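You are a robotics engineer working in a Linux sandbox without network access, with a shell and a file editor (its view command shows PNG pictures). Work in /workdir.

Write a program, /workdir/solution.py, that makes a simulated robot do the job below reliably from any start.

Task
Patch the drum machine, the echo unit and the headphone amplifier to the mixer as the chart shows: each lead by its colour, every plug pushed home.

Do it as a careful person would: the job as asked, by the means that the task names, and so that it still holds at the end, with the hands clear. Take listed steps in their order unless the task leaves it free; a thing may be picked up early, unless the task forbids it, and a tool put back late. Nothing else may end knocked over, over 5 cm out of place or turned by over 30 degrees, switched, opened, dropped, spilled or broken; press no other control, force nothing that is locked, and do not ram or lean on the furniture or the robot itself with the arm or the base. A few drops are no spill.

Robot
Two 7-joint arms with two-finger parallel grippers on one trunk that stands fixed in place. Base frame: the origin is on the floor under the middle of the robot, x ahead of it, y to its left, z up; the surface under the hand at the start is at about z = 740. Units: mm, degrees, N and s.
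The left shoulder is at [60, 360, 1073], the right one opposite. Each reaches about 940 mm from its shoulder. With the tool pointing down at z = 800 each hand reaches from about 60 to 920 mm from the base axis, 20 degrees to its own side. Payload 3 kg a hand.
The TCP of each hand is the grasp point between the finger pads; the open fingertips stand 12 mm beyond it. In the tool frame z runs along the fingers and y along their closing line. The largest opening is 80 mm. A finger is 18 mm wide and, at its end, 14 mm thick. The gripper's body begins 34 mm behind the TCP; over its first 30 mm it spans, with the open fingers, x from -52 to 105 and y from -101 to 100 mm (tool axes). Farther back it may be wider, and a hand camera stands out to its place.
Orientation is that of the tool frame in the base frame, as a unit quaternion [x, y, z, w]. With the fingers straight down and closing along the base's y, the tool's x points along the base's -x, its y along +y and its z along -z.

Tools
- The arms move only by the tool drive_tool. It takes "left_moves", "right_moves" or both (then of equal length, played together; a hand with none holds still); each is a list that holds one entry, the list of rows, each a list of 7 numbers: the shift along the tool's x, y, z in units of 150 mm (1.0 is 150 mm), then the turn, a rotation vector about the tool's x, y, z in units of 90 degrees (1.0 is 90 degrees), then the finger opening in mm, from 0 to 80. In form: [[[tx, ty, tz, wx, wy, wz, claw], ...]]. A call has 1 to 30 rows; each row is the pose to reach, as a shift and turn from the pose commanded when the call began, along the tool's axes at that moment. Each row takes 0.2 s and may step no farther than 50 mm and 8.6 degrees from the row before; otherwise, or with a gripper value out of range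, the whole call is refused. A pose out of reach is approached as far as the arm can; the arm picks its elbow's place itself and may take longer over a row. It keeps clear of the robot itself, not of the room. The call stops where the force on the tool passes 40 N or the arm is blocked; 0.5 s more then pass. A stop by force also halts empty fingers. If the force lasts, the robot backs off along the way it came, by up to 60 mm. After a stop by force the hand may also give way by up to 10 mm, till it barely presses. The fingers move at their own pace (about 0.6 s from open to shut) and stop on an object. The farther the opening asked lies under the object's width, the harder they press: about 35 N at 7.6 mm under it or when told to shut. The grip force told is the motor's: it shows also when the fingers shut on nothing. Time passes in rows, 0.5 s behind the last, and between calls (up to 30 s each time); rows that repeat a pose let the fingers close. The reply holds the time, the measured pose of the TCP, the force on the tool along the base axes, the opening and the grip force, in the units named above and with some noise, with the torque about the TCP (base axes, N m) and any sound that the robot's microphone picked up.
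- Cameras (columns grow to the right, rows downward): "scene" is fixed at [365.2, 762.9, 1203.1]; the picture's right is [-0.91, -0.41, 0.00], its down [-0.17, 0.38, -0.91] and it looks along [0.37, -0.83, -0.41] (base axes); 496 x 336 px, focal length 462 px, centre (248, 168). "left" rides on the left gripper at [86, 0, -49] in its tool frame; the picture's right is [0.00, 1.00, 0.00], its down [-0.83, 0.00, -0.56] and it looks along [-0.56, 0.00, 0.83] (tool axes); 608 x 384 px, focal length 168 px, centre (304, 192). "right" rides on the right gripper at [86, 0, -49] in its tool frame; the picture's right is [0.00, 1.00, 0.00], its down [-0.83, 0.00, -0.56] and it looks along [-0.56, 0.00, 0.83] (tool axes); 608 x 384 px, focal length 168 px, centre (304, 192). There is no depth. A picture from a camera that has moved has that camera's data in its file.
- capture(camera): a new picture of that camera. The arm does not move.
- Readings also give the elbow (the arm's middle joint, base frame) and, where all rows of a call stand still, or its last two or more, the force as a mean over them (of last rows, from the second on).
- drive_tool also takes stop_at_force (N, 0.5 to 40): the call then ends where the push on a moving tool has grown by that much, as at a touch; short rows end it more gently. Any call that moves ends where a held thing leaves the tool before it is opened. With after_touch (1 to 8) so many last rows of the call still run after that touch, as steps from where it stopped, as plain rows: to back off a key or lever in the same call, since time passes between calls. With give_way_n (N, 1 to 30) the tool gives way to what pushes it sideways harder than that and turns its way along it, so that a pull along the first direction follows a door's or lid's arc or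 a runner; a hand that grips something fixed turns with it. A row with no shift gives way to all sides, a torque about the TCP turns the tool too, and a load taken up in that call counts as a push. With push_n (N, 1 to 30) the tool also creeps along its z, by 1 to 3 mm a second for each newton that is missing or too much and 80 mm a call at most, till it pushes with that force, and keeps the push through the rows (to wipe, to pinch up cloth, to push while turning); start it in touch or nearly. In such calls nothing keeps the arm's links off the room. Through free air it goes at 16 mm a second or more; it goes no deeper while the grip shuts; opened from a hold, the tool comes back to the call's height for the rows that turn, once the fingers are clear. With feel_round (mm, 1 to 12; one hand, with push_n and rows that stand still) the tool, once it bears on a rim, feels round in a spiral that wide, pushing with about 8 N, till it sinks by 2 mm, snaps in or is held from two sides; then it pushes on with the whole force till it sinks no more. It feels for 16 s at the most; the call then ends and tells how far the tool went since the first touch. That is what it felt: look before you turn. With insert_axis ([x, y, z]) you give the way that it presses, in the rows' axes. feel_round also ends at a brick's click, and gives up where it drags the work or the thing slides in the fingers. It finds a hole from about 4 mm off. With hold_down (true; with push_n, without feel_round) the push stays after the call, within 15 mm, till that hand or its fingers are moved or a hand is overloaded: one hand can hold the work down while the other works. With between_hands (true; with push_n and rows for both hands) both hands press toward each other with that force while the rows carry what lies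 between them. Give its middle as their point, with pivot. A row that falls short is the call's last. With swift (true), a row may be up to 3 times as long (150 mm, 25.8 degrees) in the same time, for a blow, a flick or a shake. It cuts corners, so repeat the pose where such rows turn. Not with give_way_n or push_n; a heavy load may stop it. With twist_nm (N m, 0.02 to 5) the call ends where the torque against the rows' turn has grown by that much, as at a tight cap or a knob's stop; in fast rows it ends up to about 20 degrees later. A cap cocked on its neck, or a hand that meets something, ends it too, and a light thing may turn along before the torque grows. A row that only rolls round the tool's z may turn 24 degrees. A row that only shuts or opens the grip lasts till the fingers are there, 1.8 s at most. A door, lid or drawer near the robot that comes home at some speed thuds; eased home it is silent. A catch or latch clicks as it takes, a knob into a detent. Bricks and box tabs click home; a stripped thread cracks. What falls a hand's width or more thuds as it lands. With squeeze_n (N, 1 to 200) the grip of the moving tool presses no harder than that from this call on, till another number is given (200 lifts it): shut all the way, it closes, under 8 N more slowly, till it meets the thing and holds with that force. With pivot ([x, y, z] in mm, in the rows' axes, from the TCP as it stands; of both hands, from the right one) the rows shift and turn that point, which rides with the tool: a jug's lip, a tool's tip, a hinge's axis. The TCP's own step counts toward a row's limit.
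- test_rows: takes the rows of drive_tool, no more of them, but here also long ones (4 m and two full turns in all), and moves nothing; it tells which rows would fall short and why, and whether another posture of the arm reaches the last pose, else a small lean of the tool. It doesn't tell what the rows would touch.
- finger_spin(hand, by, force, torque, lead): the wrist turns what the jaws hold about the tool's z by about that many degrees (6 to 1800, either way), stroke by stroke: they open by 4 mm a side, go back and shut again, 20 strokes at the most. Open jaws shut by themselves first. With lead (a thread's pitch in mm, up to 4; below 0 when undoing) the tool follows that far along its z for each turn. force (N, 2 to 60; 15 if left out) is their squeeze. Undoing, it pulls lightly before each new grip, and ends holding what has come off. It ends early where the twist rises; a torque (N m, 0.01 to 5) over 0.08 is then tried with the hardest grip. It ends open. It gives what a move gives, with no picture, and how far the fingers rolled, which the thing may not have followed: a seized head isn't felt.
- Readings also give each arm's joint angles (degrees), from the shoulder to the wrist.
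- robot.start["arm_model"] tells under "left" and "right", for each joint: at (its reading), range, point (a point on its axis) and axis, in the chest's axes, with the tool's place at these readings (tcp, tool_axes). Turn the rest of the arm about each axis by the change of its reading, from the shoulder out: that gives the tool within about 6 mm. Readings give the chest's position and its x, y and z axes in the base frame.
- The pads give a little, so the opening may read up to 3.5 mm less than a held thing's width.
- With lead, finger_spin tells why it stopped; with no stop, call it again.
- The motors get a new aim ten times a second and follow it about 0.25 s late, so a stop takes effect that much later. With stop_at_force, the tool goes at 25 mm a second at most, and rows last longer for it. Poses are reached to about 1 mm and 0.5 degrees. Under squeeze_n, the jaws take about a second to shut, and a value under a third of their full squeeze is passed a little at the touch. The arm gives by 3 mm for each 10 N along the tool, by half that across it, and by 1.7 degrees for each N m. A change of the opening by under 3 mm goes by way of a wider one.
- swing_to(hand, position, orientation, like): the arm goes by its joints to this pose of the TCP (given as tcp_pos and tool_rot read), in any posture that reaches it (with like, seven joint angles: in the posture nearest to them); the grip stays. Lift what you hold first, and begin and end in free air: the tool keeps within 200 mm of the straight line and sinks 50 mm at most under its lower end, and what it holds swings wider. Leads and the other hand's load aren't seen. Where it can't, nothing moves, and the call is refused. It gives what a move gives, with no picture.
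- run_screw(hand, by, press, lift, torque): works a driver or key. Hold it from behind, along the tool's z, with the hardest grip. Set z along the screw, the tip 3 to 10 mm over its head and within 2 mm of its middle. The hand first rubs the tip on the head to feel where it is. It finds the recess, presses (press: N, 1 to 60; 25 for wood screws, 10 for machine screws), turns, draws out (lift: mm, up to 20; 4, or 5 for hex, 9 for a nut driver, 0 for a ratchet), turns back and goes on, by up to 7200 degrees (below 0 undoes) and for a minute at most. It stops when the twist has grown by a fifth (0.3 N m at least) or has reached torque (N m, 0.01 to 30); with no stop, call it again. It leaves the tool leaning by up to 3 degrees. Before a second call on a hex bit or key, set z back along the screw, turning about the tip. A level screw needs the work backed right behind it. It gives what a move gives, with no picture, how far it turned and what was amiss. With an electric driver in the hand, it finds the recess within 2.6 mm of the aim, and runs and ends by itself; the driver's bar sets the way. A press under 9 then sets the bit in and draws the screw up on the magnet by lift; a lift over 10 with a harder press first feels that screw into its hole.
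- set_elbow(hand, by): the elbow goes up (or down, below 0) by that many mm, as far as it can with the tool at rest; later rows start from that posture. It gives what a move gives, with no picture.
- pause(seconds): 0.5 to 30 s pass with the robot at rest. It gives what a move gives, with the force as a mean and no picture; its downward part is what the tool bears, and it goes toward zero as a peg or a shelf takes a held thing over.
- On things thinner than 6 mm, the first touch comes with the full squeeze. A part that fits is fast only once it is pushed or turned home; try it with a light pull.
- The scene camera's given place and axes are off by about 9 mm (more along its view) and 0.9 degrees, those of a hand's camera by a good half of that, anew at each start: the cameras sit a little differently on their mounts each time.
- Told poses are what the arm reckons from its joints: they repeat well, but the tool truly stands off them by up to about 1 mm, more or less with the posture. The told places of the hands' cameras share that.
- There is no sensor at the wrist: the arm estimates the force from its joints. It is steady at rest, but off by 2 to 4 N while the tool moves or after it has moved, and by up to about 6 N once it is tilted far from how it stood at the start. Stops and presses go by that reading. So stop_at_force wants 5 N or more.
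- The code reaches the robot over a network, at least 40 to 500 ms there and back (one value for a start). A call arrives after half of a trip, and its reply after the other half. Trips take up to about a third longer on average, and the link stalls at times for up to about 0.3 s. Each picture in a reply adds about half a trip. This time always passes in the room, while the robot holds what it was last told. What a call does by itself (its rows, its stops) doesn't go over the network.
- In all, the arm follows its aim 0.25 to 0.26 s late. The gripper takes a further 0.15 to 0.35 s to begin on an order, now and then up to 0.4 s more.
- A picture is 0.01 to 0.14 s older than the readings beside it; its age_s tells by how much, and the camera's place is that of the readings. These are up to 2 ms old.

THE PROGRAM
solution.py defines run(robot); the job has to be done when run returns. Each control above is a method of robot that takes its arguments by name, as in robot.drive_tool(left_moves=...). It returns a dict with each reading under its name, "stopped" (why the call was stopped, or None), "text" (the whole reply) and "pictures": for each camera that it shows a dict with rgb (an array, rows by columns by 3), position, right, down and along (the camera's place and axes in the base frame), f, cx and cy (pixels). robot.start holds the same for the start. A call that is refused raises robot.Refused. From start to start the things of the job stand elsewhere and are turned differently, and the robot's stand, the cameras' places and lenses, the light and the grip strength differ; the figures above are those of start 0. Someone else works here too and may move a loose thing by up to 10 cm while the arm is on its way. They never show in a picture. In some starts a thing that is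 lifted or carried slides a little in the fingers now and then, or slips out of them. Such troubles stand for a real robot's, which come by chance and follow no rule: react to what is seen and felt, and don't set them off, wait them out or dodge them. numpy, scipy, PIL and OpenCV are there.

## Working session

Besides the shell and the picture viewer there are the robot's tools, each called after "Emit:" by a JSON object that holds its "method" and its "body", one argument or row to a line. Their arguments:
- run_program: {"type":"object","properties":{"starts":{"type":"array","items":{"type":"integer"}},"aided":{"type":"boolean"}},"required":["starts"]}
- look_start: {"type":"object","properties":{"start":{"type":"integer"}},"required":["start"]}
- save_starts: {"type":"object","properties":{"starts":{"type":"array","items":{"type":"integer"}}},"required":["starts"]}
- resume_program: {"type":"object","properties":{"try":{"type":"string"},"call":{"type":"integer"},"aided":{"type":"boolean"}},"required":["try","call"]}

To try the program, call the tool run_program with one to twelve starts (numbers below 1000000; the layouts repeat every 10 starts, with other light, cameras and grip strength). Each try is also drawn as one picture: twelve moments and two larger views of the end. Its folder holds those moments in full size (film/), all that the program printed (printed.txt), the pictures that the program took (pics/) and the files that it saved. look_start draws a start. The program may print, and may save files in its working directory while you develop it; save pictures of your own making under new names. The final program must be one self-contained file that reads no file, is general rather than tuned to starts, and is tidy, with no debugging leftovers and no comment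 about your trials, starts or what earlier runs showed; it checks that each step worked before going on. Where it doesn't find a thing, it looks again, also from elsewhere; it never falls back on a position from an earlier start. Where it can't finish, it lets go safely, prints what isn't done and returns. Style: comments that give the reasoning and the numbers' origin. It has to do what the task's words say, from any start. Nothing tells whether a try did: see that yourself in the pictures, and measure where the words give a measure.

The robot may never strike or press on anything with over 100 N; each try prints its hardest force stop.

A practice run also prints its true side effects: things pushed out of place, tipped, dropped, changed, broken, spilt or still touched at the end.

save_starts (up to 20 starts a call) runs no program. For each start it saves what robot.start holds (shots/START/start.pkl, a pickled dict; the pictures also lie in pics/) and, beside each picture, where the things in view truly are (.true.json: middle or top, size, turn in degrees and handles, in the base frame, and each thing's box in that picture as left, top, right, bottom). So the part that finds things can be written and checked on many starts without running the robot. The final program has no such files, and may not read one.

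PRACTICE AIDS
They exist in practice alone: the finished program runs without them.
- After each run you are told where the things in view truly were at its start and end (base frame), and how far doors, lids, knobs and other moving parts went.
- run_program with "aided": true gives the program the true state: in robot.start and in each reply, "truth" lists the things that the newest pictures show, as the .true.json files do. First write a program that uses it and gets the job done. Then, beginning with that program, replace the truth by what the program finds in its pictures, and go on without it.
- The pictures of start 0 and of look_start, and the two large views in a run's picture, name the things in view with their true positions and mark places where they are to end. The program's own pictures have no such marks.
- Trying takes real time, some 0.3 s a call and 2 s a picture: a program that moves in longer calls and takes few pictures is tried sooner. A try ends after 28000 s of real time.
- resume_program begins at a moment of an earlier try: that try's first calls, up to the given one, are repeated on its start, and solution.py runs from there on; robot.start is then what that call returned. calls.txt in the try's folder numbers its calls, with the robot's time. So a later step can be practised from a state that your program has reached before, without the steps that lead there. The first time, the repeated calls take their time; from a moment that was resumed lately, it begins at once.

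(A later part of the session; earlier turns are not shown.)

```bash
cd /workdir && cat src/c_leads.py src/d_room.py
```

```text
# ---------------------------------------------------------------- the leads in the pictures

# Colours as they show when the jacks' metal collars are made neutral.
LEAD_COLOURS = {
    "red": (160, 40, 36), "orange": (180, 92, 24), "yellow": (185, 155, 24), "green": (36, 112, 52),
    "blue": (44, 76, 150), "purple": (92, 48, 128), "pink": (200, 116, 148), "black": (50, 49, 48)}
ROOM_COLOURS = {
    "wood": (145, 108, 70), "glossy wood": (150, 126, 106), "mixer": (84, 90, 102), "echo unit": (30, 104, 100),
    "wall": (150, 154, 118)}

# A plug along its axis, from the barrel's middle toward the pin (mm).
BARREL, BARREL_RADIUS, PIN, RELIEF = 12.5, 5.9, 15.0, 10.0
LYING = DESK + 6.0


class Plug:
    def __init__(self, middle, axis, score=1.0):
        self.middle, self.axis, self.score = np.array(middle, float), unit(axis), score

    def at(self, along):
        return self.middle + np.multiply.outer(along, self.axis)


def hue(rgb):
    """Colour without brightness; the offset keeps the grain of dark pixels down."""
    logs = np.log(np.asarray(rgb, np.float32) + 12.0)
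    return logs - logs.mean(-1, keepdims=True)


def pixel_rays(view):
    if "rays" not in view.cache:
        rows, columns = view.rgb.shape[:2]
        view.cache["rays"] = view.ray(grid(np.arange(rows), np.arange(columns))[..., ::-1]).astype(np.float32)
    return view.cache["rays"]


def sight_range(view, boxes):
    """For each pixel, how far it can see before the view's own hand or a box is in the way."""
    if "range" not in view.cache:
        far = np.full(view.rgb.shape[:2], 2000.0, np.float32)
        for box in boxes.values():
            rays, eye = pixel_rays(view) @ turn(UP, box.yaw).astype(np.float32), box.local(view.eye)
            with np.errstate(divide="ignore", invalid="ignore"):
                planes = [(np.float32(b - eye)) / rays for b in ([*-box.half - 1, -60], [*box.half + 1, 1])]
            enter, leave = np.minimum(*planes).max(-1), np.maximum(*planes).min(-1)
            far = np.where((enter < leave) & (enter > 0), np.minimum(far, enter), far)
        gap = view.opening / 2
        parts = [grid([-24, 24], [-108, 108], [-33, -45])]
        for s in (-1, 1):
            parts.append(grid([-11, 11], [s * (gap - 1), s * (gap + 16)], [-12, 14]))
            parts.append(np.concatenate([grid([-12, 12], [s * (gap + 2), s * (gap + 18)], [-10]),
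                                         grid([-14, 14], [s * (gap + 8), s * (gap + 30)], [-38])]))
        for part in parts:
            outline = view.project(view.tcp + part.reshape(-1, 3) @ view.tool.T)
            cv2.fillConvexPoly(far, cv2.convexHull(outline.round().astype(np.int32)), 0.0)
        far[[0, 1, -2, -1]] = far[:, [0, 1, -2, -1]] = 0
        view.cache["range"] = far
    return view.cache["range"]


def ramp(value, zero, one):
    return np.clip((value - zero) / (one - zero), 0, 1)


def on_wood(rgb, fits):
    """For each lead, the share of each pixel that it covers on the desk; and where there is desk."""
    woody = (fits["wood"] > 0.35).astype(np.float32)
    wood = np.array(ROOM_COLOURS["wood"], np.float32)
    if woody.sum() > 2000:
        wood = unit(np.median(rgb[woody > 0], 0)) * np.linalg.norm(wood)
    # Light and exposure vary, so brightness is judged against the wood close by.
    woody = np.maximum(woody, fits["glossy wood"] > 0.7)
    wood_near = cv2.blur(woody, (35, 35))
    relative = rgb * (wood_near[..., None] + 1e-3) / (cv2.blur(rgb * woody[..., None], (35, 35)) + 1e-3 * wood)
    red, blue = relative[..., 0], relative[..., 2]
    blends = {}
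    for name, colour in LEAD_COLOURS.items():
        # A pixel is a blend of lead and wood, each in unknown shade, and lies in their plane.
        parts = rgb @ np.linalg.pinv(np.array([colour, wood])).astype(np.float32)
        share = parts[..., 0] / np.maximum(parts.sum(-1), 1e-3)
        astray = rgb @ unit(np.cross(colour, wood)) / (np.linalg.norm(rgb, axis=-1) + 30)
        blend = ramp(share, 0.08, 0.9) * ramp(share, 1.9, 1.5)
        # Some blends share a hue: purple with pink, blue with black, orange with shaded wood. Brightness differs.
        if name == "black":
            blend = ramp(red, 0.88, 0.45) * ramp(share, -0.25, 0.35) * ramp(blue, 1.7, 1.4)
        elif name in ("orange", "yellow"):
            blend *= np.maximum(ramp(red, 0.8, 1.0), ramp(share, 0.6, 0.9))
        elif name == "pink":
            blend *= ramp(red, 0.8, 0.95)
        elif name != "red":
            blend *= ramp(red, 1.05, 0.9) * (ramp(blue, 0.95, 1.2) if name == "blue" else 1)
        blend *= ramp(np.abs(astray) - 0.05 * np.clip(share, 0, 1), 0.04, 0.01)
        if name not in ("black", "orange"):
            # A facet that mirrors a lamp pales, but keeps its place on the colour wheel. Orange has
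            # the wood's place, and yellow is so near it that it has to outshine the wood in all channels.
            own = unit(colour - np.mean(colour))
            chroma, off = rgb @ own, np.abs(rgb @ unit(np.cross(own, [1, 1, 1])))
            shine, slack = (relative.min(-1), 2) if name == "yellow" else (relative.max(-1), 6)
            gloss = ramp(shine, 1.05, 1.22) * ramp(chroma, 8, 16) * ramp(off - 0.1 * chroma, slack + 4, slack)
            if name == "yellow":
                # In a sheen it pales toward the wood's hue, but is both brighter and more colourful than that.
                vivid = ramp(relative[..., 1], 1.15, 1.55) * ramp(chroma / np.maximum(rgb / relative @ own, 1), 1.1, 1.4)
                blend = np.maximum(blend, vivid * ramp(off - 0.1 * chroma, 10, 5))
            blend = np.maximum(blend, np.minimum(gloss, cv2.erode(np.maximum(blend, gloss), None)))
        blends[name] = blend
    return blends, wood_near > 0.2


def darkness(view):
    """Black has a third of the brightness of a wall or a sheet behind it, a pin over half."""
    green = cv2.GaussianBlur(view.rgb[..., 1], (0, 0), 0.6) + 1
    return ramp(green / cv2.morphologyEx(green, cv2.MORPH_CLOSE, np.ones((35, 35))), 0.68, 0.42)


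def colour_maps(view):
    """For each lead, a picture of the share of each pixel that it covers."""
    if "colours" not in view.cache:
        rgb = cv2.GaussianBlur(view.rgb / view.white, (0, 0), 0.6) + 1
        hues = hue(rgb)
        fits = {n: np.exp(-((hues - hue(c)) ** 2).sum(-1) / (2 * 0.13 ** 2))
                for n, c in {**LEAD_COLOURS, **ROOM_COLOURS}.items()}
        total = sum(fits.values()) + 1e-3
        maps = {name: fits[name] / total * (name != "black") for name in LEAD_COLOURS}
        if view.axes[2, 2] > 0:
            maps["black"] = darkness(view)
        else:
            blends, desk = on_wood(rgb, fits)
            maps = {name: np.where(desk, blends[name], maps[name]) for name in maps}
        view.cache["colours"] = {name: image.astype(np.float32) for name, image in maps.items()}
    return view.cache["colours"]


def range_for(view, boxes, colour):
    """As sight_range, but black does not show against the casings at all."""
    far = sight_range(view, boxes)
    return cv2.erode(np.where(far < 1999, 0, far).astype(np.float32), np.ones((5, 5))) if colour == "black" else far


def seen_in(views, boxes, colour, images, points):
    """The images' values at points of the room, one row for each view; NaN where it cannot see."""
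    rows = []
    for view, image in zip(views, images):
        clear = view.sample(range_for(view, boxes, colour), points) > np.linalg.norm(points - view.eye, axis=-1) - 2
        rows.append(np.where(clear, view.sample(image, points), np.nan))
    return np.array(rows)


def agreed(rows, doubt=0.5):
    """The mean over the views that see a point, drawn toward zero where they are few."""
    return np.nansum(rows, 0) / (np.isfinite(rows).sum(0) + doubt)


def plug_outline(eye, rays, middle, axis):
    """How far (mm) each ray passes outside a plug's coloured parts, and where along the plug."""
    cos = rays @ axis
    sin = np.sqrt(np.maximum(1 - cos ** 2, 0.01))
    across = np.abs(np.cross(axis, rays) @ (middle - eye)) / sin
    along = (cos * (rays @ (middle - eye)) - axis @ (middle - eye)) / sin ** 2
    outside = []
    for start, end, radius in ((-BARREL, BARREL, BARREL_RADIUS), (-BARREL - RELIEF, 0, 3.2), (-45, 0, 2.0)):
        cap = np.sqrt(np.maximum(radius ** 2 - across ** 2, 0)) * np.abs(cos)
        outside.append(np.maximum(across - radius, np.maximum(start - along, along - end) * sin - cap))
    return np.min(outside, 0), along


def fit_plug(views, boxes, colour, plug, lying=False):
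    """Lay a plug's outline over the colour in all views. Its score is 1 for a full match."""
    for _ in range(2):
        patches = []
        for view in views:
            distance = np.linalg.norm(plug.middle - view.eye)
            if distance > 420 or not view.sees(plug.middle):
                continue
            u, v = view.project(plug.middle).round().astype(int)
            half, step = int(50 * view.f / distance) + 4, 1 + int(110 / distance)
            window = np.s_[max(v - half, 0):v + half:step, max(u - half, 0):u + half:step]
            rays = pixel_rays(view)[window].reshape(-1, 3)
            outside, along = plug_outline(view.eye, rays, plug.middle, plug.axis)
            near = (outside < 6) & (along > -34)
            near |= plug_outline(view.eye, rays, plug.at(BARREL), plug.axis)[0] < 2
            use = near & (range_for(view, boxes, colour)[window].ravel() > distance - 8)
            if (use & (outside < 0)).sum() > 0.5 * (near & (outside < 0)).sum() + 4:
                shown = colour_maps(view)[colour][window].ravel()[use]
                patches.append((view.eye, rays[use], shown, 0.6 * distance / view.f))
        if len(patches) < 2:
            return Plug(plug.middle, plug.axis, 0.0)
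        side = unit(np.cross(UP, plug.axis) + [1e-3, 0, 0])

        def pose(x, old=plug, side=side):
            if lying:
                return np.array([*old.middle[:2] + x[:2], LYING]), heading(bearing(old.axis) + 3 * x[2])
            return old.middle + x[:3], unit(old.axis + (x[3] * side + x[4] * np.cross(old.axis, side)) / 20)

        def drawn(x, patches=patches):
            return np.concatenate([0.5 - 0.5 * np.tanh(plug_outline(eye, rays, *pose(x))[0] / (2 * blur))
                                   for eye, rays, _, blur in patches])

        shown = np.concatenate([patch[2] for patch in patches])
        x = least_squares(lambda x: np.append(drawn(x) - shown, 0.03 * x), np.zeros(3 if lying else 5),
                          max_nfev=12, xtol=1e-2, ftol=1e-3).x
        plug = Plug(*pose(x), 1 - ((drawn(x) - shown) ** 2).sum() / (drawn(x) ** 2).sum())
    return plug


def guess_plug(views, boxes, colour, near, lying):
    """The plug's rough pose, by trying a few marks of its shape in many places and directions."""
    step, half = 1.5, 48
    corner = near - half
    room = corner + step * grid(*[np.arange(2 * half / step + 1)] * 3)
    if lying:
        corner[2], room = LYING, room[:, :, :1] * [1, 1, 0] + LYING * UP
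    shown = agreed(seen_in(views, boxes, colour, [colour_maps(v)[colour] for v in views], room))
    # along, across, weight: the colour fills the barrel, runs on as the cable, and ends at the pin.
    marks = np.array([(a, b, 1.0) for a in (-10, -3, 3, 10) for b in (-3.5, 3.5)]
                     + [(a, 0, 1.5) for a in (-17, -24, -31)] + [(a, b, -1.0) for a in (19, 25) for b in (-3, 3)]
                     + [(a, b, -0.7) for a in (-8, 0, 8) for b in (-10, 10)]
                     + [(a, b, -0.7) for a in (-19, -27) for b in (-7, 7)])
    tilts = np.radians([0] if lying else [0, -25, 25, -50, 50, -75])
    axes = np.array([heading(a) * np.cos(t) + UP * np.sin(t) for t in tilts for a in range(0, 360, 10)])
    spots = marks[:, :1] * axes[:, None] + marks[:, 1:2] * unit(np.cross(UP, axes))[:, None]
    shifts = np.arange(-10, 11, 2.5)
    middles = near + grid(shifts, shifts, [LYING - near[2]] if lying else shifts[::2]).reshape(-1, 3)
    cells = ((middles[:, None, None] + spots - corner) / step).round().astype(int)
    merit = shown[tuple(np.moveaxis(cells, -1, 0))] @ marks[:, 2] - 0.8 * np.abs(axes[:, 2])
    i, j = np.unravel_index(merit.argmax(), merit.shape)
    return Plug(middles[i], axes[j])


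def find_plugs(views, boxes, colour, low, high, possible=lambda points: True, least=0.7):
    """The plugs of a colour at possible places between the corners low and high, best first."""
    # A barrel shows as a patch three times as thick as the cable.
    thick = [cv2.distanceTransform((colour_maps(v)[colour] > 0.45).astype(np.uint8), cv2.DIST_L2, 3) / v.f
             for v in views]
    points = grid(*[np.arange(a, b + 1, step) for a, b, step in zip(low, high, (3.0, 3.0, 5.0))]).reshape(-1, 3)
    radii = seen_in(views, boxes, colour, thick, points) * [np.linalg.norm(points - v.eye, axis=1) for v in views]
    merit = agreed(ramp(radii, 2.5, 6.0) * ramp(radii, 16, 11), 1.0) * possible(points)
    plugs = []
    for _ in range(3):
        if merit.max() < 0.15:
            break
        near = points[merit.argmax()]
        plug = fit_plug(views, boxes, colour, guess_plug(views, boxes, colour, near, False))
        if near[2] < LYING + 18:
            # Height and tilt show less well than the rest, and most plugs lie flat on the desk.
            flat = fit_plug(views, boxes, colour, guess_plug(views, boxes, colour, near, True), True)
            if flat.score > plug.score - 0.025 or plug.at(np.array([-BARREL, BARREL]))[:, 2].min() < LYING - 1.5:
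                plug = flat
        merit[np.linalg.norm(points - near, axis=1) < 30] = 0
        if plug.score > least and possible(plug.middle) and all(np.linalg.norm(plug.middle - p.middle) > 20 for p in plugs):
            plugs.append(plug)
    return sorted(plugs, key=lambda p: -p.score)


def shift_seen(view, colour, plug, line):
    """How far along a line a plug shows from where it should be, or None if it does not show clearly."""
    shown = darkness(view) if colour == "black" else colour_maps(view)[colour]
    # along, across: the colour fills the barrel, and is not beside it nor beside the strain relief.
    inside = np.array([(a, b) for a in (-10, -5, 0, 5, 9) for b in (-3.5, 0, 3.5)] + [(-16, 0), (-20, 0)])
    outside = np.array([(a, b) for a in (-10, -5, 0, 5) for b in (-8.5, 8.5)] + [(-19, -6.5), (-19, 6.5)])
    merits = {}
    for shift, slide, tilt in itertools.product(range(-18, 19), (-4, 0, 4), range(-24, 25, 8)):
        frame = np.array([plug.axis, line]) @ turn(np.cross(plug.axis, line), tilt)
        found = [view.sample(shown, plug.at(slide) + shift * line + marks @ frame).mean() for marks in (inside, outside)]
        merits[shift] = max(merits.get(shift, 0), found[0] - found[1])
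    best = max(merits, key=merits.get)
    return best if merits[best] > 0.5 else None


# ---------------------------------------------------------------- the chart and the desk's edge

class Chart:
    """The sheet on its stand: the middle of its lower edge, and its turn."""
    SIZE, LEAN = (420.0, 310.0), 27.0

    def __init__(self, foot, yaw):
        self.foot, self.yaw = np.array(foot, float), yaw

    def distance(self, points):
        """From the wedge of sheet and stand; below 0 inside it."""
        q = (np.asarray(points, float) - self.foot) @ turn(UP, self.yaw)
        tilted = q @ turn([0, 1, 0], self.LEAN)
        d = np.stack([-tilted[..., 0], np.abs(q[..., 1]) - self.SIZE[0] / 2, tilted[..., 2] - self.SIZE[1]], -1)
        return np.linalg.norm(np.maximum(d, 0), axis=-1) + np.minimum(d.max(-1), 0)


def find_chart(views, boxes):
    """The sheet's lower edge is where the wood ends in all views of the desk's level."""
    xs, ys = np.arange(800.0, 1100, 2), np.arange(-500.0, 500, 2)
    papers = []
    for view in views:
        rgb = view.rgb / view.white
        paper = ramp(np.linalg.norm(hue(rgb), axis=-1), 0.25, 0.15) * ramp(view.grey, 60, 90)
        papers.append(cv2.morphologyEx(paper.astype(np.float32), cv2.MORPH_CLOSE, np.ones((5, 5))))
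    paper = agreed(seen_in(views, boxes, None, papers, grid(xs, ys, [DESK + 2])[:, :, 0]), 0.2)
    best = (0.0, None)
    half = int(Chart.SIZE[0] / 4)
    for yaw in np.arange(-25.0, 25.1, 1.0):
        shear = -np.tan(np.radians(yaw))
        square = ndimage.affine_transform(paper, [[1, shear], [0, 1]], offset=(-shear * len(ys) / 2, 0), order=1)
        edge = ndimage.correlate1d(square, [-1, -1, -1, 1, 1, 1], axis=0) / 3
        merit = ndimage.uniform_filter1d(edge, int(2 * half * np.cos(np.radians(yaw))), axis=1)
        i, j = np.unravel_index(merit.argmax(), merit.shape)
        if merit[i, j] > best[0]:
            best = (merit[i, j], Chart([xs[i] - 1 + shear * ys[j], ys[j], DESK], yaw))
    return best[1] if best[0] > 0.3 else None


def find_desk_edge(views, boxes):
    """The x of the desk's front edge: the step in brightness that lies at the same place in all views."""
    front = min(box.middle[0] for box in boxes.values()) - BOX_DEPTH / 2
    xs = np.arange(front - 120, front + 30)
    points = grid(xs, np.arange(-450.0, 450, 10), [DESK])[:, :, 0]
    rows = seen_in(views, boxes, None, [np.log(v.grey + 10) for v in views], points)
    steps = np.clip(rows[:, 4:] - rows[:, :-4], -0.4, 0.4)
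    return xs[2 + agreed(np.moveaxis(steps, 1, 2).reshape(-1, len(xs) - 4), 20).argmax()]


class Room:
    """What the hands have to keep clear of."""

    def __init__(self, boxes, chart, edge):
        self.boxes, self.chart, self.edge = boxes, chart, edge
        self.plugged = {}  # (box, label): colour
        # The desk is 1300 mm wide, and the row of boxes stands at its middle within 20 mm.
        ys = [corner[1] for box in boxes.values() for corner in box.corners()]
        self.middle = (min(ys) + max(ys)) / 2

    def with_lead(self, colour, keys):
        """The room as it will be with one more lead patched."""
        room = copy.copy(self)
        room.plugged = {**self.plugged, **dict.fromkeys(keys, colour)}
        return room

    def jack(self, key):
        return self.boxes[key[0]].jack(key[1])

    def back(self):
        """The x of the hindmost corner of any box."""
        return max(box.corners()[:, 0].max() for box in self.boxes.values())

    def on_desk(self, points, margin):
        return (points[..., 0] > self.edge + margin) & (np.abs(points[..., 1] - self.middle) < 635 - margin)

    def clearance(self, points, plug_radius=BARREL_RADIUS):
        """From the chart, the casings, their knobs and the plugs that stand in them."""
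        gaps = [self.chart.distance(points)]
        for box in self.boxes.values():
            # Knobs and keys stand 14 mm high on the front third of each panel.
            knobs = np.linalg.norm(np.maximum(np.abs(box.local(points) - [-45, 0, 0]) - [23, box.half[1], 15], 0), axis=-1)
            gaps += [box.distance(points), knobs]
        for key in self.plugged:
            d = points - self.jack(key)
            gaps.append(np.linalg.norm(d - np.clip(d[..., 2:], 0, 2 * BARREL + RELIEF) * UP, axis=-1) - plug_radius)
        return np.min(gaps, 0)

    def arched(self, point):
        """Whether a patched lead may hang over this place: the cables lean back by up to 160 mm."""
        ends = {}
        for key, colour in self.plugged.items():
            ends.setdefault(colour, []).append(self.jack(key)[1])
        return point[0] > self.back() - 50 and any(min(ys) - 45 < point[1] < max(ys) + 45 for ys in ends.values() if len(ys) > 1)

    def in_the_open(self, plugs):
        return [plug for plug in plugs if not self.arched(plug.middle)]

    def track(self, box, views, lost=False):
        """A box is loose: put it where its open jacks show now. It stays unless another pose explains more of them.
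        A knob or a letter can pass for one jack, so one alone moves the box far only if it is lost and has no other.
        Returns whether the box was seen."""
        labels = [label for label in box.panel["jacks"] if (box.name, label) not in self.plugged]
        holes = [centre_jack(view, hole, 3.0) for view in views
                 for hole in find_jacks(view, box.middle[2], box.middle, (170, 230))
                 if panel_name(view, hole, hole - heading(box.yaw)) == box.name]
        holes = np.array([hole for hole in holes if hole is not None]).reshape(-1, 3)

        def explained(pose):
            gaps = {label: np.linalg.norm(holes - pose.jack(label), axis=1) for label in labels}
            return {label: holes[gap.argmin()] for label, gap in gaps.items() if (gap < 6).any()}

        poses = [box] + [Box(box.name, hole - turn(UP, yaw) @ [*box.panel["jacks"][label], 0], yaw)
                         for hole in holes for label in labels for yaw in box.yaw + np.arange(-30, 31, 6)]
        best = max(poses, key=lambda pose: len(explained(pose)) - np.linalg.norm(pose.middle - box.middle) / 200
                   - abs(pose.yaw - box.yaw) / 100)
        if len(explained(best)) > 1:
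            best = fit_box(box.name, explained(best))
        elif np.linalg.norm(best.middle - box.middle) > 15 and not (lost and len(labels) == 1):
            return False
        box.middle, box.yaw = best.middle, best.yaw
        return bool(explained(best))
```

```bash
cd /workdir && cat src/e_arms.py src/f_grasp.py
```

```text
# ---------------------------------------------------------------- the arms

def shoulder(hand):
    return np.array([60.0, 360.0 * SIDE[hand], 1073.0])


def forearm(hand, tcp, axes):
    """The wrist's middle, and the direction from there to the elbow when that is on top.

    From the arm model: the last axis starts 207 mm behind the TCP and 88 mm beside the wrist,
    and the two links are 327 and 393 mm long.
    """
    along = axes[:, 2]
    home = shoulder(hand) - (tcp - 207 * along)
    wrist = tcp - 207 * along + 88 * unit(home - along * (home @ along))
    reach, home = np.linalg.norm(shoulder(hand) - wrist), unit(shoulder(hand) - wrist)
    bend = np.arccos(np.clip((reach ** 2 + 393 ** 2 - 327 ** 2) / (2 * 393 * reach), -1, 1))
    return wrist, home * np.cos(bend) + unit(UP - home * home[2]) * np.sin(bend)


def posture(hand, tcp, axes):
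    """The wrist's distance from the shoulder (719 at most) and the last joint's angle (-209 to 119)."""
    wrist, to_elbow = forearm(hand, tcp, axes)
    joint = SIDE[hand] * np.degrees(np.arctan2(to_elbow @ axes[:, 1], to_elbow @ axes[:, 0]))
    return np.linalg.norm(shoulder(hand) - wrist), (joint + 225) % 360 - 225


def in_reach(hand, tcp, axes):
    reach, joint = posture(hand, tcp, axes)
    return reach < 713 and -194 < joint < 104


def within_reach(hand, tcp, axes):
    """A pose on the way, drawn toward the shoulder and turned off the last joint's stops as far as need be."""
    tcp = np.array(tcp, float)
    for _ in range(200):
        reach, joint = posture(hand, tcp, axes)
        if reach < 712:
            break
        tcp += 4 * unit((shoulder(hand) - tcp) * [1, 1, 0])
    return tcp, axes @ turn(UP, SIDE[hand] * (joint - np.clip(joint, -200, 110)))


def lean_and_yaw(hand, axes, joint):
    """Tool axes as a lean (rotation vector) from straight down, after a yaw that counts turns as the last joint does."""
    lean = unit(np.cross(-UP, axes[:, 2])) * np.arccos(np.clip(-axes[2, 2], -1, 1))
    yaw = bearing(-Rotation.from_rotvec(-lean).apply(axes[:, 0]))
    return np.append(np.degrees(lean), yaw + 360 * np.round((SIDE[hand] * joint - yaw) / 360))


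def between(start, end, step):
    """Poses on a straight line from start to end, each given as (place, lean and yaw); a row may turn 8.6 degrees."""
    def turns(count):
        now = np.linspace(start[1], end[1], count + 1)
        return Rotation.from_rotvec(now[:, :3], degrees=True) * Rotation.from_matrix([tool(yaw) for yaw in now[:, 3]])

    fine = turns(20)
    angle = 20 * np.degrees((fine[:-1].inv() * fine[1:]).magnitude().max())
    count = int(np.ceil(max(np.linalg.norm(end[0] - start[0]) / step, angle / 8, 1e-6)))
    return list(zip(np.linspace(start[0], end[0], count + 1), turns(count).as_matrix()))[1:]


def finger_points(opening):
    return np.concatenate([grid([-9, 0, 9], s * (opening / 2 + np.array(ys)), [z]).reshape(-1, 3)
                           for s in (-1, 1) for ys, z in (([0, 7, 14], 12), ([0, 16], -4), ([8, 24], -20), ([30], -31))])


CAMERA = np.array([86.0, 0.0, -49.0])
# The hand's outline in its own axes: palm, the block opposite the camera, the camera, the wrist.
BODY_POINTS = np.concatenate([
    grid([-20, 20], np.linspace(-101, 101, 15), [-35, -60, -90]).reshape(-1, 3),
    grid([-52, -36], [-22, 0, 22], [-43, -80]).reshape(-1, 3),
    [(x, y, z) for y in (-14, 14) for x, z in ((96, -51), (110, -71), (75, -62), (50, -80))],
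    [55 * heading(a) - z * UP for a in range(0, 360, 30) for z in (115, 160, 210)]])


def arm_gap(room, hand, tcp, axes, opening):
    """How far hand and forearm stay from the room. The fingers' place is known 2 mm better than the rest."""
    body, fingers = (tcp + points @ axes.T for points in (BODY_POINTS, finger_points(opening)))
    wrist, to_elbow = forearm(hand, tcp, axes)
    # The forearm is a row of balls 120 mm thick. Its end is wider, and dips when the wrist bends sideways.
    balls, inward = wrist + np.multiply.outer([0, 50, 100, 160], to_elbow), SIDE[hand] * unit(np.cross(to_elbow, axes[:, 2]))
    # A housing stands out there on the inner side. Its place is unsure by 25 mm, so it keeps wide of standing plugs.
    housing = wrist + 75 * inward[None]
    return min(room.clearance(body).min(), body[:, 2].min() - DESK, room.clearance(fingers).min() + 2,
               room.clearance(balls).min() - 60 - 35 * abs(inward[2]), room.clearance(housing, 35).min() - 40)


class Arms:
    """The robot's two arms and hand cameras."""

    def __init__(self, robot):
        self.robot, self.told = robot, dict(robot.start)
        self.opening = dict.fromkeys(HANDS, 80.0)
        self.mounts = dict.fromkeys(HANDS, np.zeros(6))
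        self.whites = dict.fromkeys(HANDS, np.ones(3, np.float32))

    def call(self, control, **arguments):
        try:
            reply = getattr(self.robot, control)(**arguments)
        except self.robot.Refused as refusal:
            raise Trouble(f"{control} was refused: {refusal}") from None
        self.told.update(reply)
        return reply

    def pose(self, hand):
        return np.array(self.told[hand + "_tcp_pos"]), Rotation.from_quat(self.told[hand + "_tool_rot"]).as_matrix()

    def joints(self, hand):
        return self.told[hand + "_joint angles"]

    def width(self, hand):
        return self.told[hand + "_grip_width"]

    def look(self, hand):
        picture = self.call("capture", camera=hand)["pictures"][hand]
        view = View(picture, hand, *self.pose(hand), self.width(hand), self.mounts[hand])
        view.white = self.whites[hand]
        return view

    def rows(self, hand, poses):
        tcp, axes = self.pose(hand)
        return [[[*map(float, (p - tcp) @ axes / 150),
                  *map(float, Rotation.from_matrix(axes.T @ r).as_rotvec(degrees=True) / 90), self.opening[hand]]
                 for p, r in poses]]

    def drive(self, paths, **options):
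        """One call that takes each hand through its poses."""
        count = max(map(len, paths.values()))
        moves = {hand + "_moves": self.rows(hand, poses + poses[-1:] * (count - len(poses)))
                 for hand, poses in paths.items()}
        return self.call("drive_tool", **moves, **options)

    def path(self, hand, corners, step):
        tcp, axes = self.pose(hand)
        stops = [(tcp, lean_and_yaw(hand, axes, self.joints(hand)[6]))]
        stops += [(p, lean_and_yaw(hand, r, posture(hand, p, r)[1])) for p, r in corners]
        return [pose for a, b in zip(stops, stops[1:]) for pose in between(a, b, step)]

    def misses(self, hand, tcp, axes):
        """Whether the tool is more than 10 mm or 8 degrees from that pose."""
        here, now = self.pose(hand)
        return np.linalg.norm(here - tcp) > 10 or np.trace(now.T @ axes) < 2.98

    def follow(self, corners, step=36.0):
        """Take each hand through its list of corner poses; raises Trouble if it is stopped or falls short."""
        paths = {hand: self.path(hand, poses, step) for hand, poses in corners.items()}
        count = max(map(len, paths.values()))
        paths = {hand: [poses[(k + 1) * len(poses) // (count + 1)] for k in range(count)] for hand, poses in paths.items()}
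        # Up to 22 rows keep a call's whole turn under 180 degrees.
        for first in range(0, count, 22):
            part = {hand: poses[first:first + 22] for hand, poses in paths.items()}
            stopped = self.drive(part)["stopped"]
            for hand, poses in part.items():
                # Rows count from the commanded pose, which a push leaves some way from the measured one.
                if not stopped and self.misses(hand, *poses[-1]):
                    stopped = self.drive({hand: self.path(hand, poses[-1:], step)[:22]})["stopped"]
                if stopped or self.misses(hand, *poses[-1]):
                    raise Trouble(stopped or f"the {hand} hand fell short of {poses[-1][0].round()}")

    def skirt(self, hand, corners):
        """As follow, for a long way that would leave the arm's reach in between."""
        way = self.path(hand, corners, 28)
        self.follow({hand: [within_reach(hand, *pose) for pose in way[2:-1:3]] + way[-1:]}, step=30)

    def move(self, hand, tcp, axes=None, step=36.0):
        self.follow({hand: [(np.asarray(tcp, float), self.pose(hand)[1] if axes is None else axes)]}, step)

    def settle(self, hand, tcp, axes, within=0.5):
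        """Friction in the joints leaves the tool up to a millimetre or two off; nudge it to the place."""
        for _ in range(4):
            if np.linalg.norm(self.pose(hand)[0] - tcp) > within:
                self.move(hand, tcp, axes)

    def swing(self, hand, tcp, axes, like):
        self.call("swing_to", hand=hand, position=list(map(float, tcp)), like=like,
                  orientation=list(map(float, Rotation.from_matrix(axes).as_quat())))

    def feel(self, hand, shift, force, step=2.0):
        """Shift slowly, up to a touch of that force. The stop comes 0.25 s late: at 10 mm/s, some 8 N later."""
        tcp, axes = self.pose(hand)
        count = int(np.clip(np.ceil(np.linalg.norm(shift) / step), 1, 30))
        return self.drive({hand: [(tcp + shift * (k + 1) / count, axes) for k in range(count)]}, stop_at_force=force)

    def grip(self, hand, opening):
        """Set the fingers, and tell how wide they stay."""
        self.opening[hand] = float(opening)
        for _ in range(3):
            if not self.drive({hand: [self.pose(hand)] * 3})["stopped"]:
                break
        return self.width(hand)


# ---------------------------------------------------------------- choosing a grasp

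class Grasp:
    """A pose of the hand about a plug. held is the plug in the tool's axes once the fingers have shut."""

    def __init__(self, plug, yaw, pitch, roll, lowest):
        self.plug, self.angles = plug, np.array([bearing(plug.axis) + yaw, pitch, roll])
        self.axes = tool(*self.angles)
        twist = abs((yaw + 90) % 180 - 90)
        self.opening = 22.0 + 0.6 * twist
        # The pads go as deep over the barrel as they may.
        self.tcp = plug.middle - 3.0 * self.axes[:, 2]
        self.tcp[2] = max(self.tcp[2], lowest - (finger_points(self.opening) @ self.axes[2]).min())
        across = self.axes[:, 1] * [1, 1, 0]
        self.tcp += across * (self.axes[:, 1] @ (plug.middle - self.tcp)) / (across @ across)
        # Up to 30 degrees the plug turns into line with the closing fingers; they stay 2 mm behind the barrel's face.
        line = np.cross(self.axes[:, 1], unit(np.cross(plug.axis, across)))
        axis = unit(line @ self.axes) * np.sign(line @ plug.axis)
        tips = np.array([[-9.0, 0, 12], [9, 0, 12]])
        ahead = ((tips - (plug.middle - self.tcp) @ self.axes) @ axis).max()
        self.tcp -= self.axes @ axis * max(ahead - BARREL + 2, 0) * (twist < 30)
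        self.held = Plug((plug.middle - self.tcp) @ self.axes * [1, 0, 1], axis)
        # How far the pads reach past the barrel's axis.
        self.bite = ((tips - self.held.middle) @ [-axis[2], 0, axis[0]] * np.sign(axis[0])).max()


def square_grips(plug):
    """(cost, yaw, pitch, roll) of the grips from which a plug can be handed over."""
    tilt = np.degrees(np.arcsin(-plug.axis[2]))
    for turned, twist, lean, roll in itertools.product((0, 180), range(-24, 25, 8), range(-40, 41, 10), range(-8, 9, 4)):
        # The hand leans back over the cable by at most 45 degrees, or the cable meets the palm. With the
        # camera over the pin it has to lean, to leave room for the second hand.
        back, least = tilt + lean, 12 if turned else -5
        if least <= back <= 45:
            cost = (twist / 12) ** 2 + ((back - least - 8) / 22) ** 2 + (lean / 40) ** 2 + (roll / 5) ** 2 + turned / 150
            yield cost, turned + twist, lean if turned else -lean, roll


def askew_grips(plug):
    """Grips that only have to move a plug. Across the barrel's corners the hand can slant toward its shoulder,
    which reaches 70 mm farther, and its palm passes the chart."""
    for turned, twist, pitch, roll in itertools.product((0, 180), range(-72, 73, 8), range(-40, 41, 5), (-4, 0, 4)):
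        yield (twist / 30) ** 2 + (pitch / 35) ** 2 + (roll / 5) ** 2, turned + twist, pitch, roll


def choose_grasp(room, hand, plug, grips=square_grips, clutter=None, spare=1.5, most=np.inf):
    """The least awkward grasp that is in reach and clear of the room, with its cost; or None."""
    best, floor = None, max([DESK] + [box.middle[2] + 1 for box in room.boxes.values() if box.distance(plug.middle - 30 * UP) < 0])
    for cost, yaw, pitch, roll in sorted(grips(plug)):
        if cost > most:
            break
        grasp = Grasp(plug, yaw, pitch, roll, floor + spare)
        if grasp.bite < min(2.5, 5.6 - spare) or not in_reach(hand, grasp.tcp, grasp.axes):
            continue
        gap = arm_gap(room, hand, grasp.tcp, grasp.axes, grasp.opening)
        cost += max(12 - gap, 0) / 4 + (6 * clutter(grasp.tcp, grasp.axes, grasp.opening) if clutter else 0)
        if gap > 4 and cost < most:
            best, most = (cost, grasp), cost
    return best


def handy(room, hand, plug, margin, most):
    """Whether the plug can be gripped at no more than that cost, even if it should lie by that margin farther off."""
    farther = Plug(plug.middle + margin * unit((plug.middle - shoulder(hand)) * [1, 1, 0]), plug.axis)
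    return not room.arched(plug.middle) and choose_grasp(room, hand, farther, most=most) is not None


def fetch_cost(room, hand, plugs):
    """The cost of the best grasp by which a lead can be moved."""
    plans = [choose_grasp(room, hand, plug, askew_grips) for plug in room.in_the_open(plugs)]
    return min((plan[0] for plan in plans if plan), default=np.inf)


def choose_place(room, later, hand, taker, grasp, axis, others, clutter):
    """The way for a hand that holds a plug, pointing along axis, to where it will be handy for the taker in the later room."""
    plug, others = grasp.plug, np.reshape([other.middle for other in others], (-1, 3))
    # The cable's far third stays where it is, and the rest is pulled straight.
    start, tail = plug.at(np.array([0, -220])) * [1, 1, 0] + LYING * UP

    def way_to(goal):
        """The hand rights itself and turns the plug into line with its cable, as far as it can."""
        askew = (bearing(goal - tail) - bearing(axis) + 180) % 360 - 180
        for turned, righted in ((1, 0.6), (1, 0), (0.5, 0.3), (0, 0.5), (0, 0)):
            change = np.array([turned * askew, *-righted * grasp.angles[1:]])
            way = [(grasp.tcp + k * (goal - start) + 20 * UP, tool(*grasp.angles + k * k * change)) for k in (0.35, 0.7, 1)]
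            if all(in_reach(hand, *pose) and arm_gap(room, hand, pose[0] - 5 * UP, pose[1], grasp.opening) > 4 for pose in way):
                return way, heading(bearing(goal - tail) - 0.7 * (1 - turned) * askew)
        return None, None

    def cost(goal):
        """The lead should cross few others, pass 32 mm from their plugs, and its plug lie on no cable."""
        along = np.clip((others - tail) @ unit(goal - tail), 0, np.linalg.norm(goal - tail) + 25)
        gaps = np.linalg.norm(tail + np.outer(along, unit(goal - tail)) - others, axis=1)
        covered = clutter(goal, tool(bearing(goal - tail)), 22)
        return np.linalg.norm((goal - start) * [2, 1, 1]) + 12 * np.maximum(32 - gaps, 0).sum() + 70 * covered

    goals = [goal for goal in start + grid(np.arange(-180, 121, 12), np.arange(-192, 193, 24), [0]).reshape(-1, 3)
             if room.on_desk(goal, 55) and np.linalg.norm(goal - start) > 25]
    # If need be, the plug goes back a little along its cable, which then lies in a bow.
    for least, most in ((205, np.inf), (130, 205)):
        for goal in sorted((goal for goal in goals if least < np.linalg.norm(goal - tail) <= most), key=cost)[:120]:
            way, released = way_to(goal)
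            # Friction holds the plug at much of its twist, but it may spring back.
            if way and all(handy(later, taker, Plug(goal, line), 10, 5) for line in (goal - tail, released)):
                return way
    # Pulled along by this plug, the lead brings its other plug nearer; but it has to stay on the taker's side.
    along = [start + far * heading(bearing(plug.axis) + angle) for far in (140, 100, 60) for angle in (0, 15, -15, 30, -30)]
    along = [goal for goal in along if room.on_desk(goal, 55) and SIDE[taker] * (goal[1] - room.middle) > -40]
    return next(filter(None, (way_to(goal)[0] for goal in along)), None)


def clutter_measure(views, boxes, colour):
    """A measure, 0 to 1, of how much of other leads lies where the fingers come down and close."""
    others = [np.max([m for name, m in colour_maps(v).items() if name != colour], 0) for v in views]
    corner, step = np.array([500.0, -800.0, DESK + 4]), 2.0
    points = corner + step * grid(np.arange(250), np.arange(800), [0])[:, :, 0]
    leads = ramp(agreed(seen_in(views, boxes, None, others, points)), 0.3, 0.8)

    def measure(tcp, axes, opening, width=9.0):
        ys = np.arange(9, opening / 2 + 16, 2)
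        spots = tcp + grid(np.linspace(-width, width, 5), np.append(ys, -ys), [12]).reshape(-1, 3) @ axes.T
        found = np.sort(ndimage.map_coordinates(leads, ((spots - corner) / step)[:, :2].T, order=1))
        return found[-len(found) // 6:].mean()
    return measure


def crowded(views, boxes, colour, plug):
    """Whether close views show another lead where the fingers close. The plug's own shadow passes for black."""
    for other in set(LEAD_COLOURS) - {colour}:
        outs = np.arange(11.5 if other == "black" else 8.5, 24, 2)
        spots = plug.at(np.linspace(-9, 9, 4))[:, None] + np.multiply.outer([*outs, *-outs], unit(np.cross(UP, plug.axis)))
        spots[..., 2] = DESK + 3
        shown = agreed(seen_in(views, boxes, None, [colour_maps(v)[other] for v in views], spots), 0.01)
        if np.sort(shown, 0)[-2:].mean(0).max() > 0.5:
            return True
    return False


def covered(views, boxes, colour, plug):
    """Whether close views show another lead's cable across the barrel, where the fingers would trap it."""
    spots = plug.at(np.arange(-15, 13, 3))[:, None] + np.multiply.outer(np.arange(-5, 6), unit(np.cross(UP, plug.axis))) + 6 * UP
    for other in set(LEAD_COLOURS) - {colour, "black"}:
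        shown = agreed(seen_in(views, boxes, None, [colour_maps(v)[other] - colour_maps(v)[colour] for v in views], spots), 0.01)
        if (shown.max(1) > 0.5).sum() > 1:
            return True
    return False


def run_up(room, hand, grasp, others):
    """Where the fingers can come down without landing on another plug: at the grasp, or else beyond the pin."""
    tips = finger_points(grasp.opening)
    tips = tips[tips[:, 2] > 0] @ grasp.axes.T
    spots = np.array([plug.at(np.arange(-18, 26, 4)) for plug in others]).reshape(-1, 1, 3)
    for way in range(0, 101, 10):
        tcp = grasp.tcp + way * heading(bearing(grasp.plug.axis))
        if (np.all(np.linalg.norm((tcp + tips - spots)[..., :2], axis=-1) > BARREL_RADIUS + 2)
                and in_reach(hand, tcp, grasp.axes) and arm_gap(room, hand, tcp, grasp.axes, grasp.opening) > 4):
            return tcp
    return grasp.tcp


def finger_pose(tips, axes, height):
    """The pose with the shut fingertips over a place, and their lowest corner at that height."""
    tcp = tips - 12 * axes[:, 2]
    return np.array([*tcp[:2], height - (finger_points(0) @ axes[2]).min()]), axes


def choose_stroke(room, hand, plugs):
    """A sideways stroke of the shut fingers that brings a plug to where it can be gripped, as a list of poses."""
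    def stroke(point, push, way, height):
        # The fingers slant no more than they must to reach, with the camera on their upper side.
        for yaw in bearing(push) + np.array([0, 180]):
            poses = []
            for tips in point + np.multiply.outer(np.linspace(-19, way - 19, 4), push):
                slants = (finger_pose(tips, tool(yaw, pitch), height) for pitch in range(0, 43, 6))
                poses += itertools.islice((pose for pose in slants if in_reach(hand, *pose)
                                           and arm_gap(room, hand, pose[0] + 5 * UP, pose[1], 0) > 4), 1)
            if len(poses) == 4:
                return poses
        return None

    def at_barrel(angles, along):
        for way, angle, plug in itertools.product((25, 50, 75, 100), angles, plugs):
            push = heading(bearing(plug.axis) + angle)
            found = stroke(plug.at(along), push, way + 10, plug.middle[2] - 4)
            if found and choose_grasp(room, hand, Plug(plug.middle + (way - 8) * push, plug.axis)):
                return found
        return None

    def at_cable():
        # The plug follows its cable. That is thin, so the fingertips brush the desk.
        for along, way, plug in itertools.product((-50, -80, -115, -150), (110, 80, 50), plugs):
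            push = unit(np.cross(UP, plug.axis))
            push *= np.sign(push[0] * (room.back() + 70 - plug.middle[0]))
            found = stroke(plug.at(along) - 5 * push, push, way, DESK - 3)
            if found:
                return found
        return None

    return at_barrel((90, -90), -4) or at_cable() or at_barrel((135, -135, 180), 22)
```

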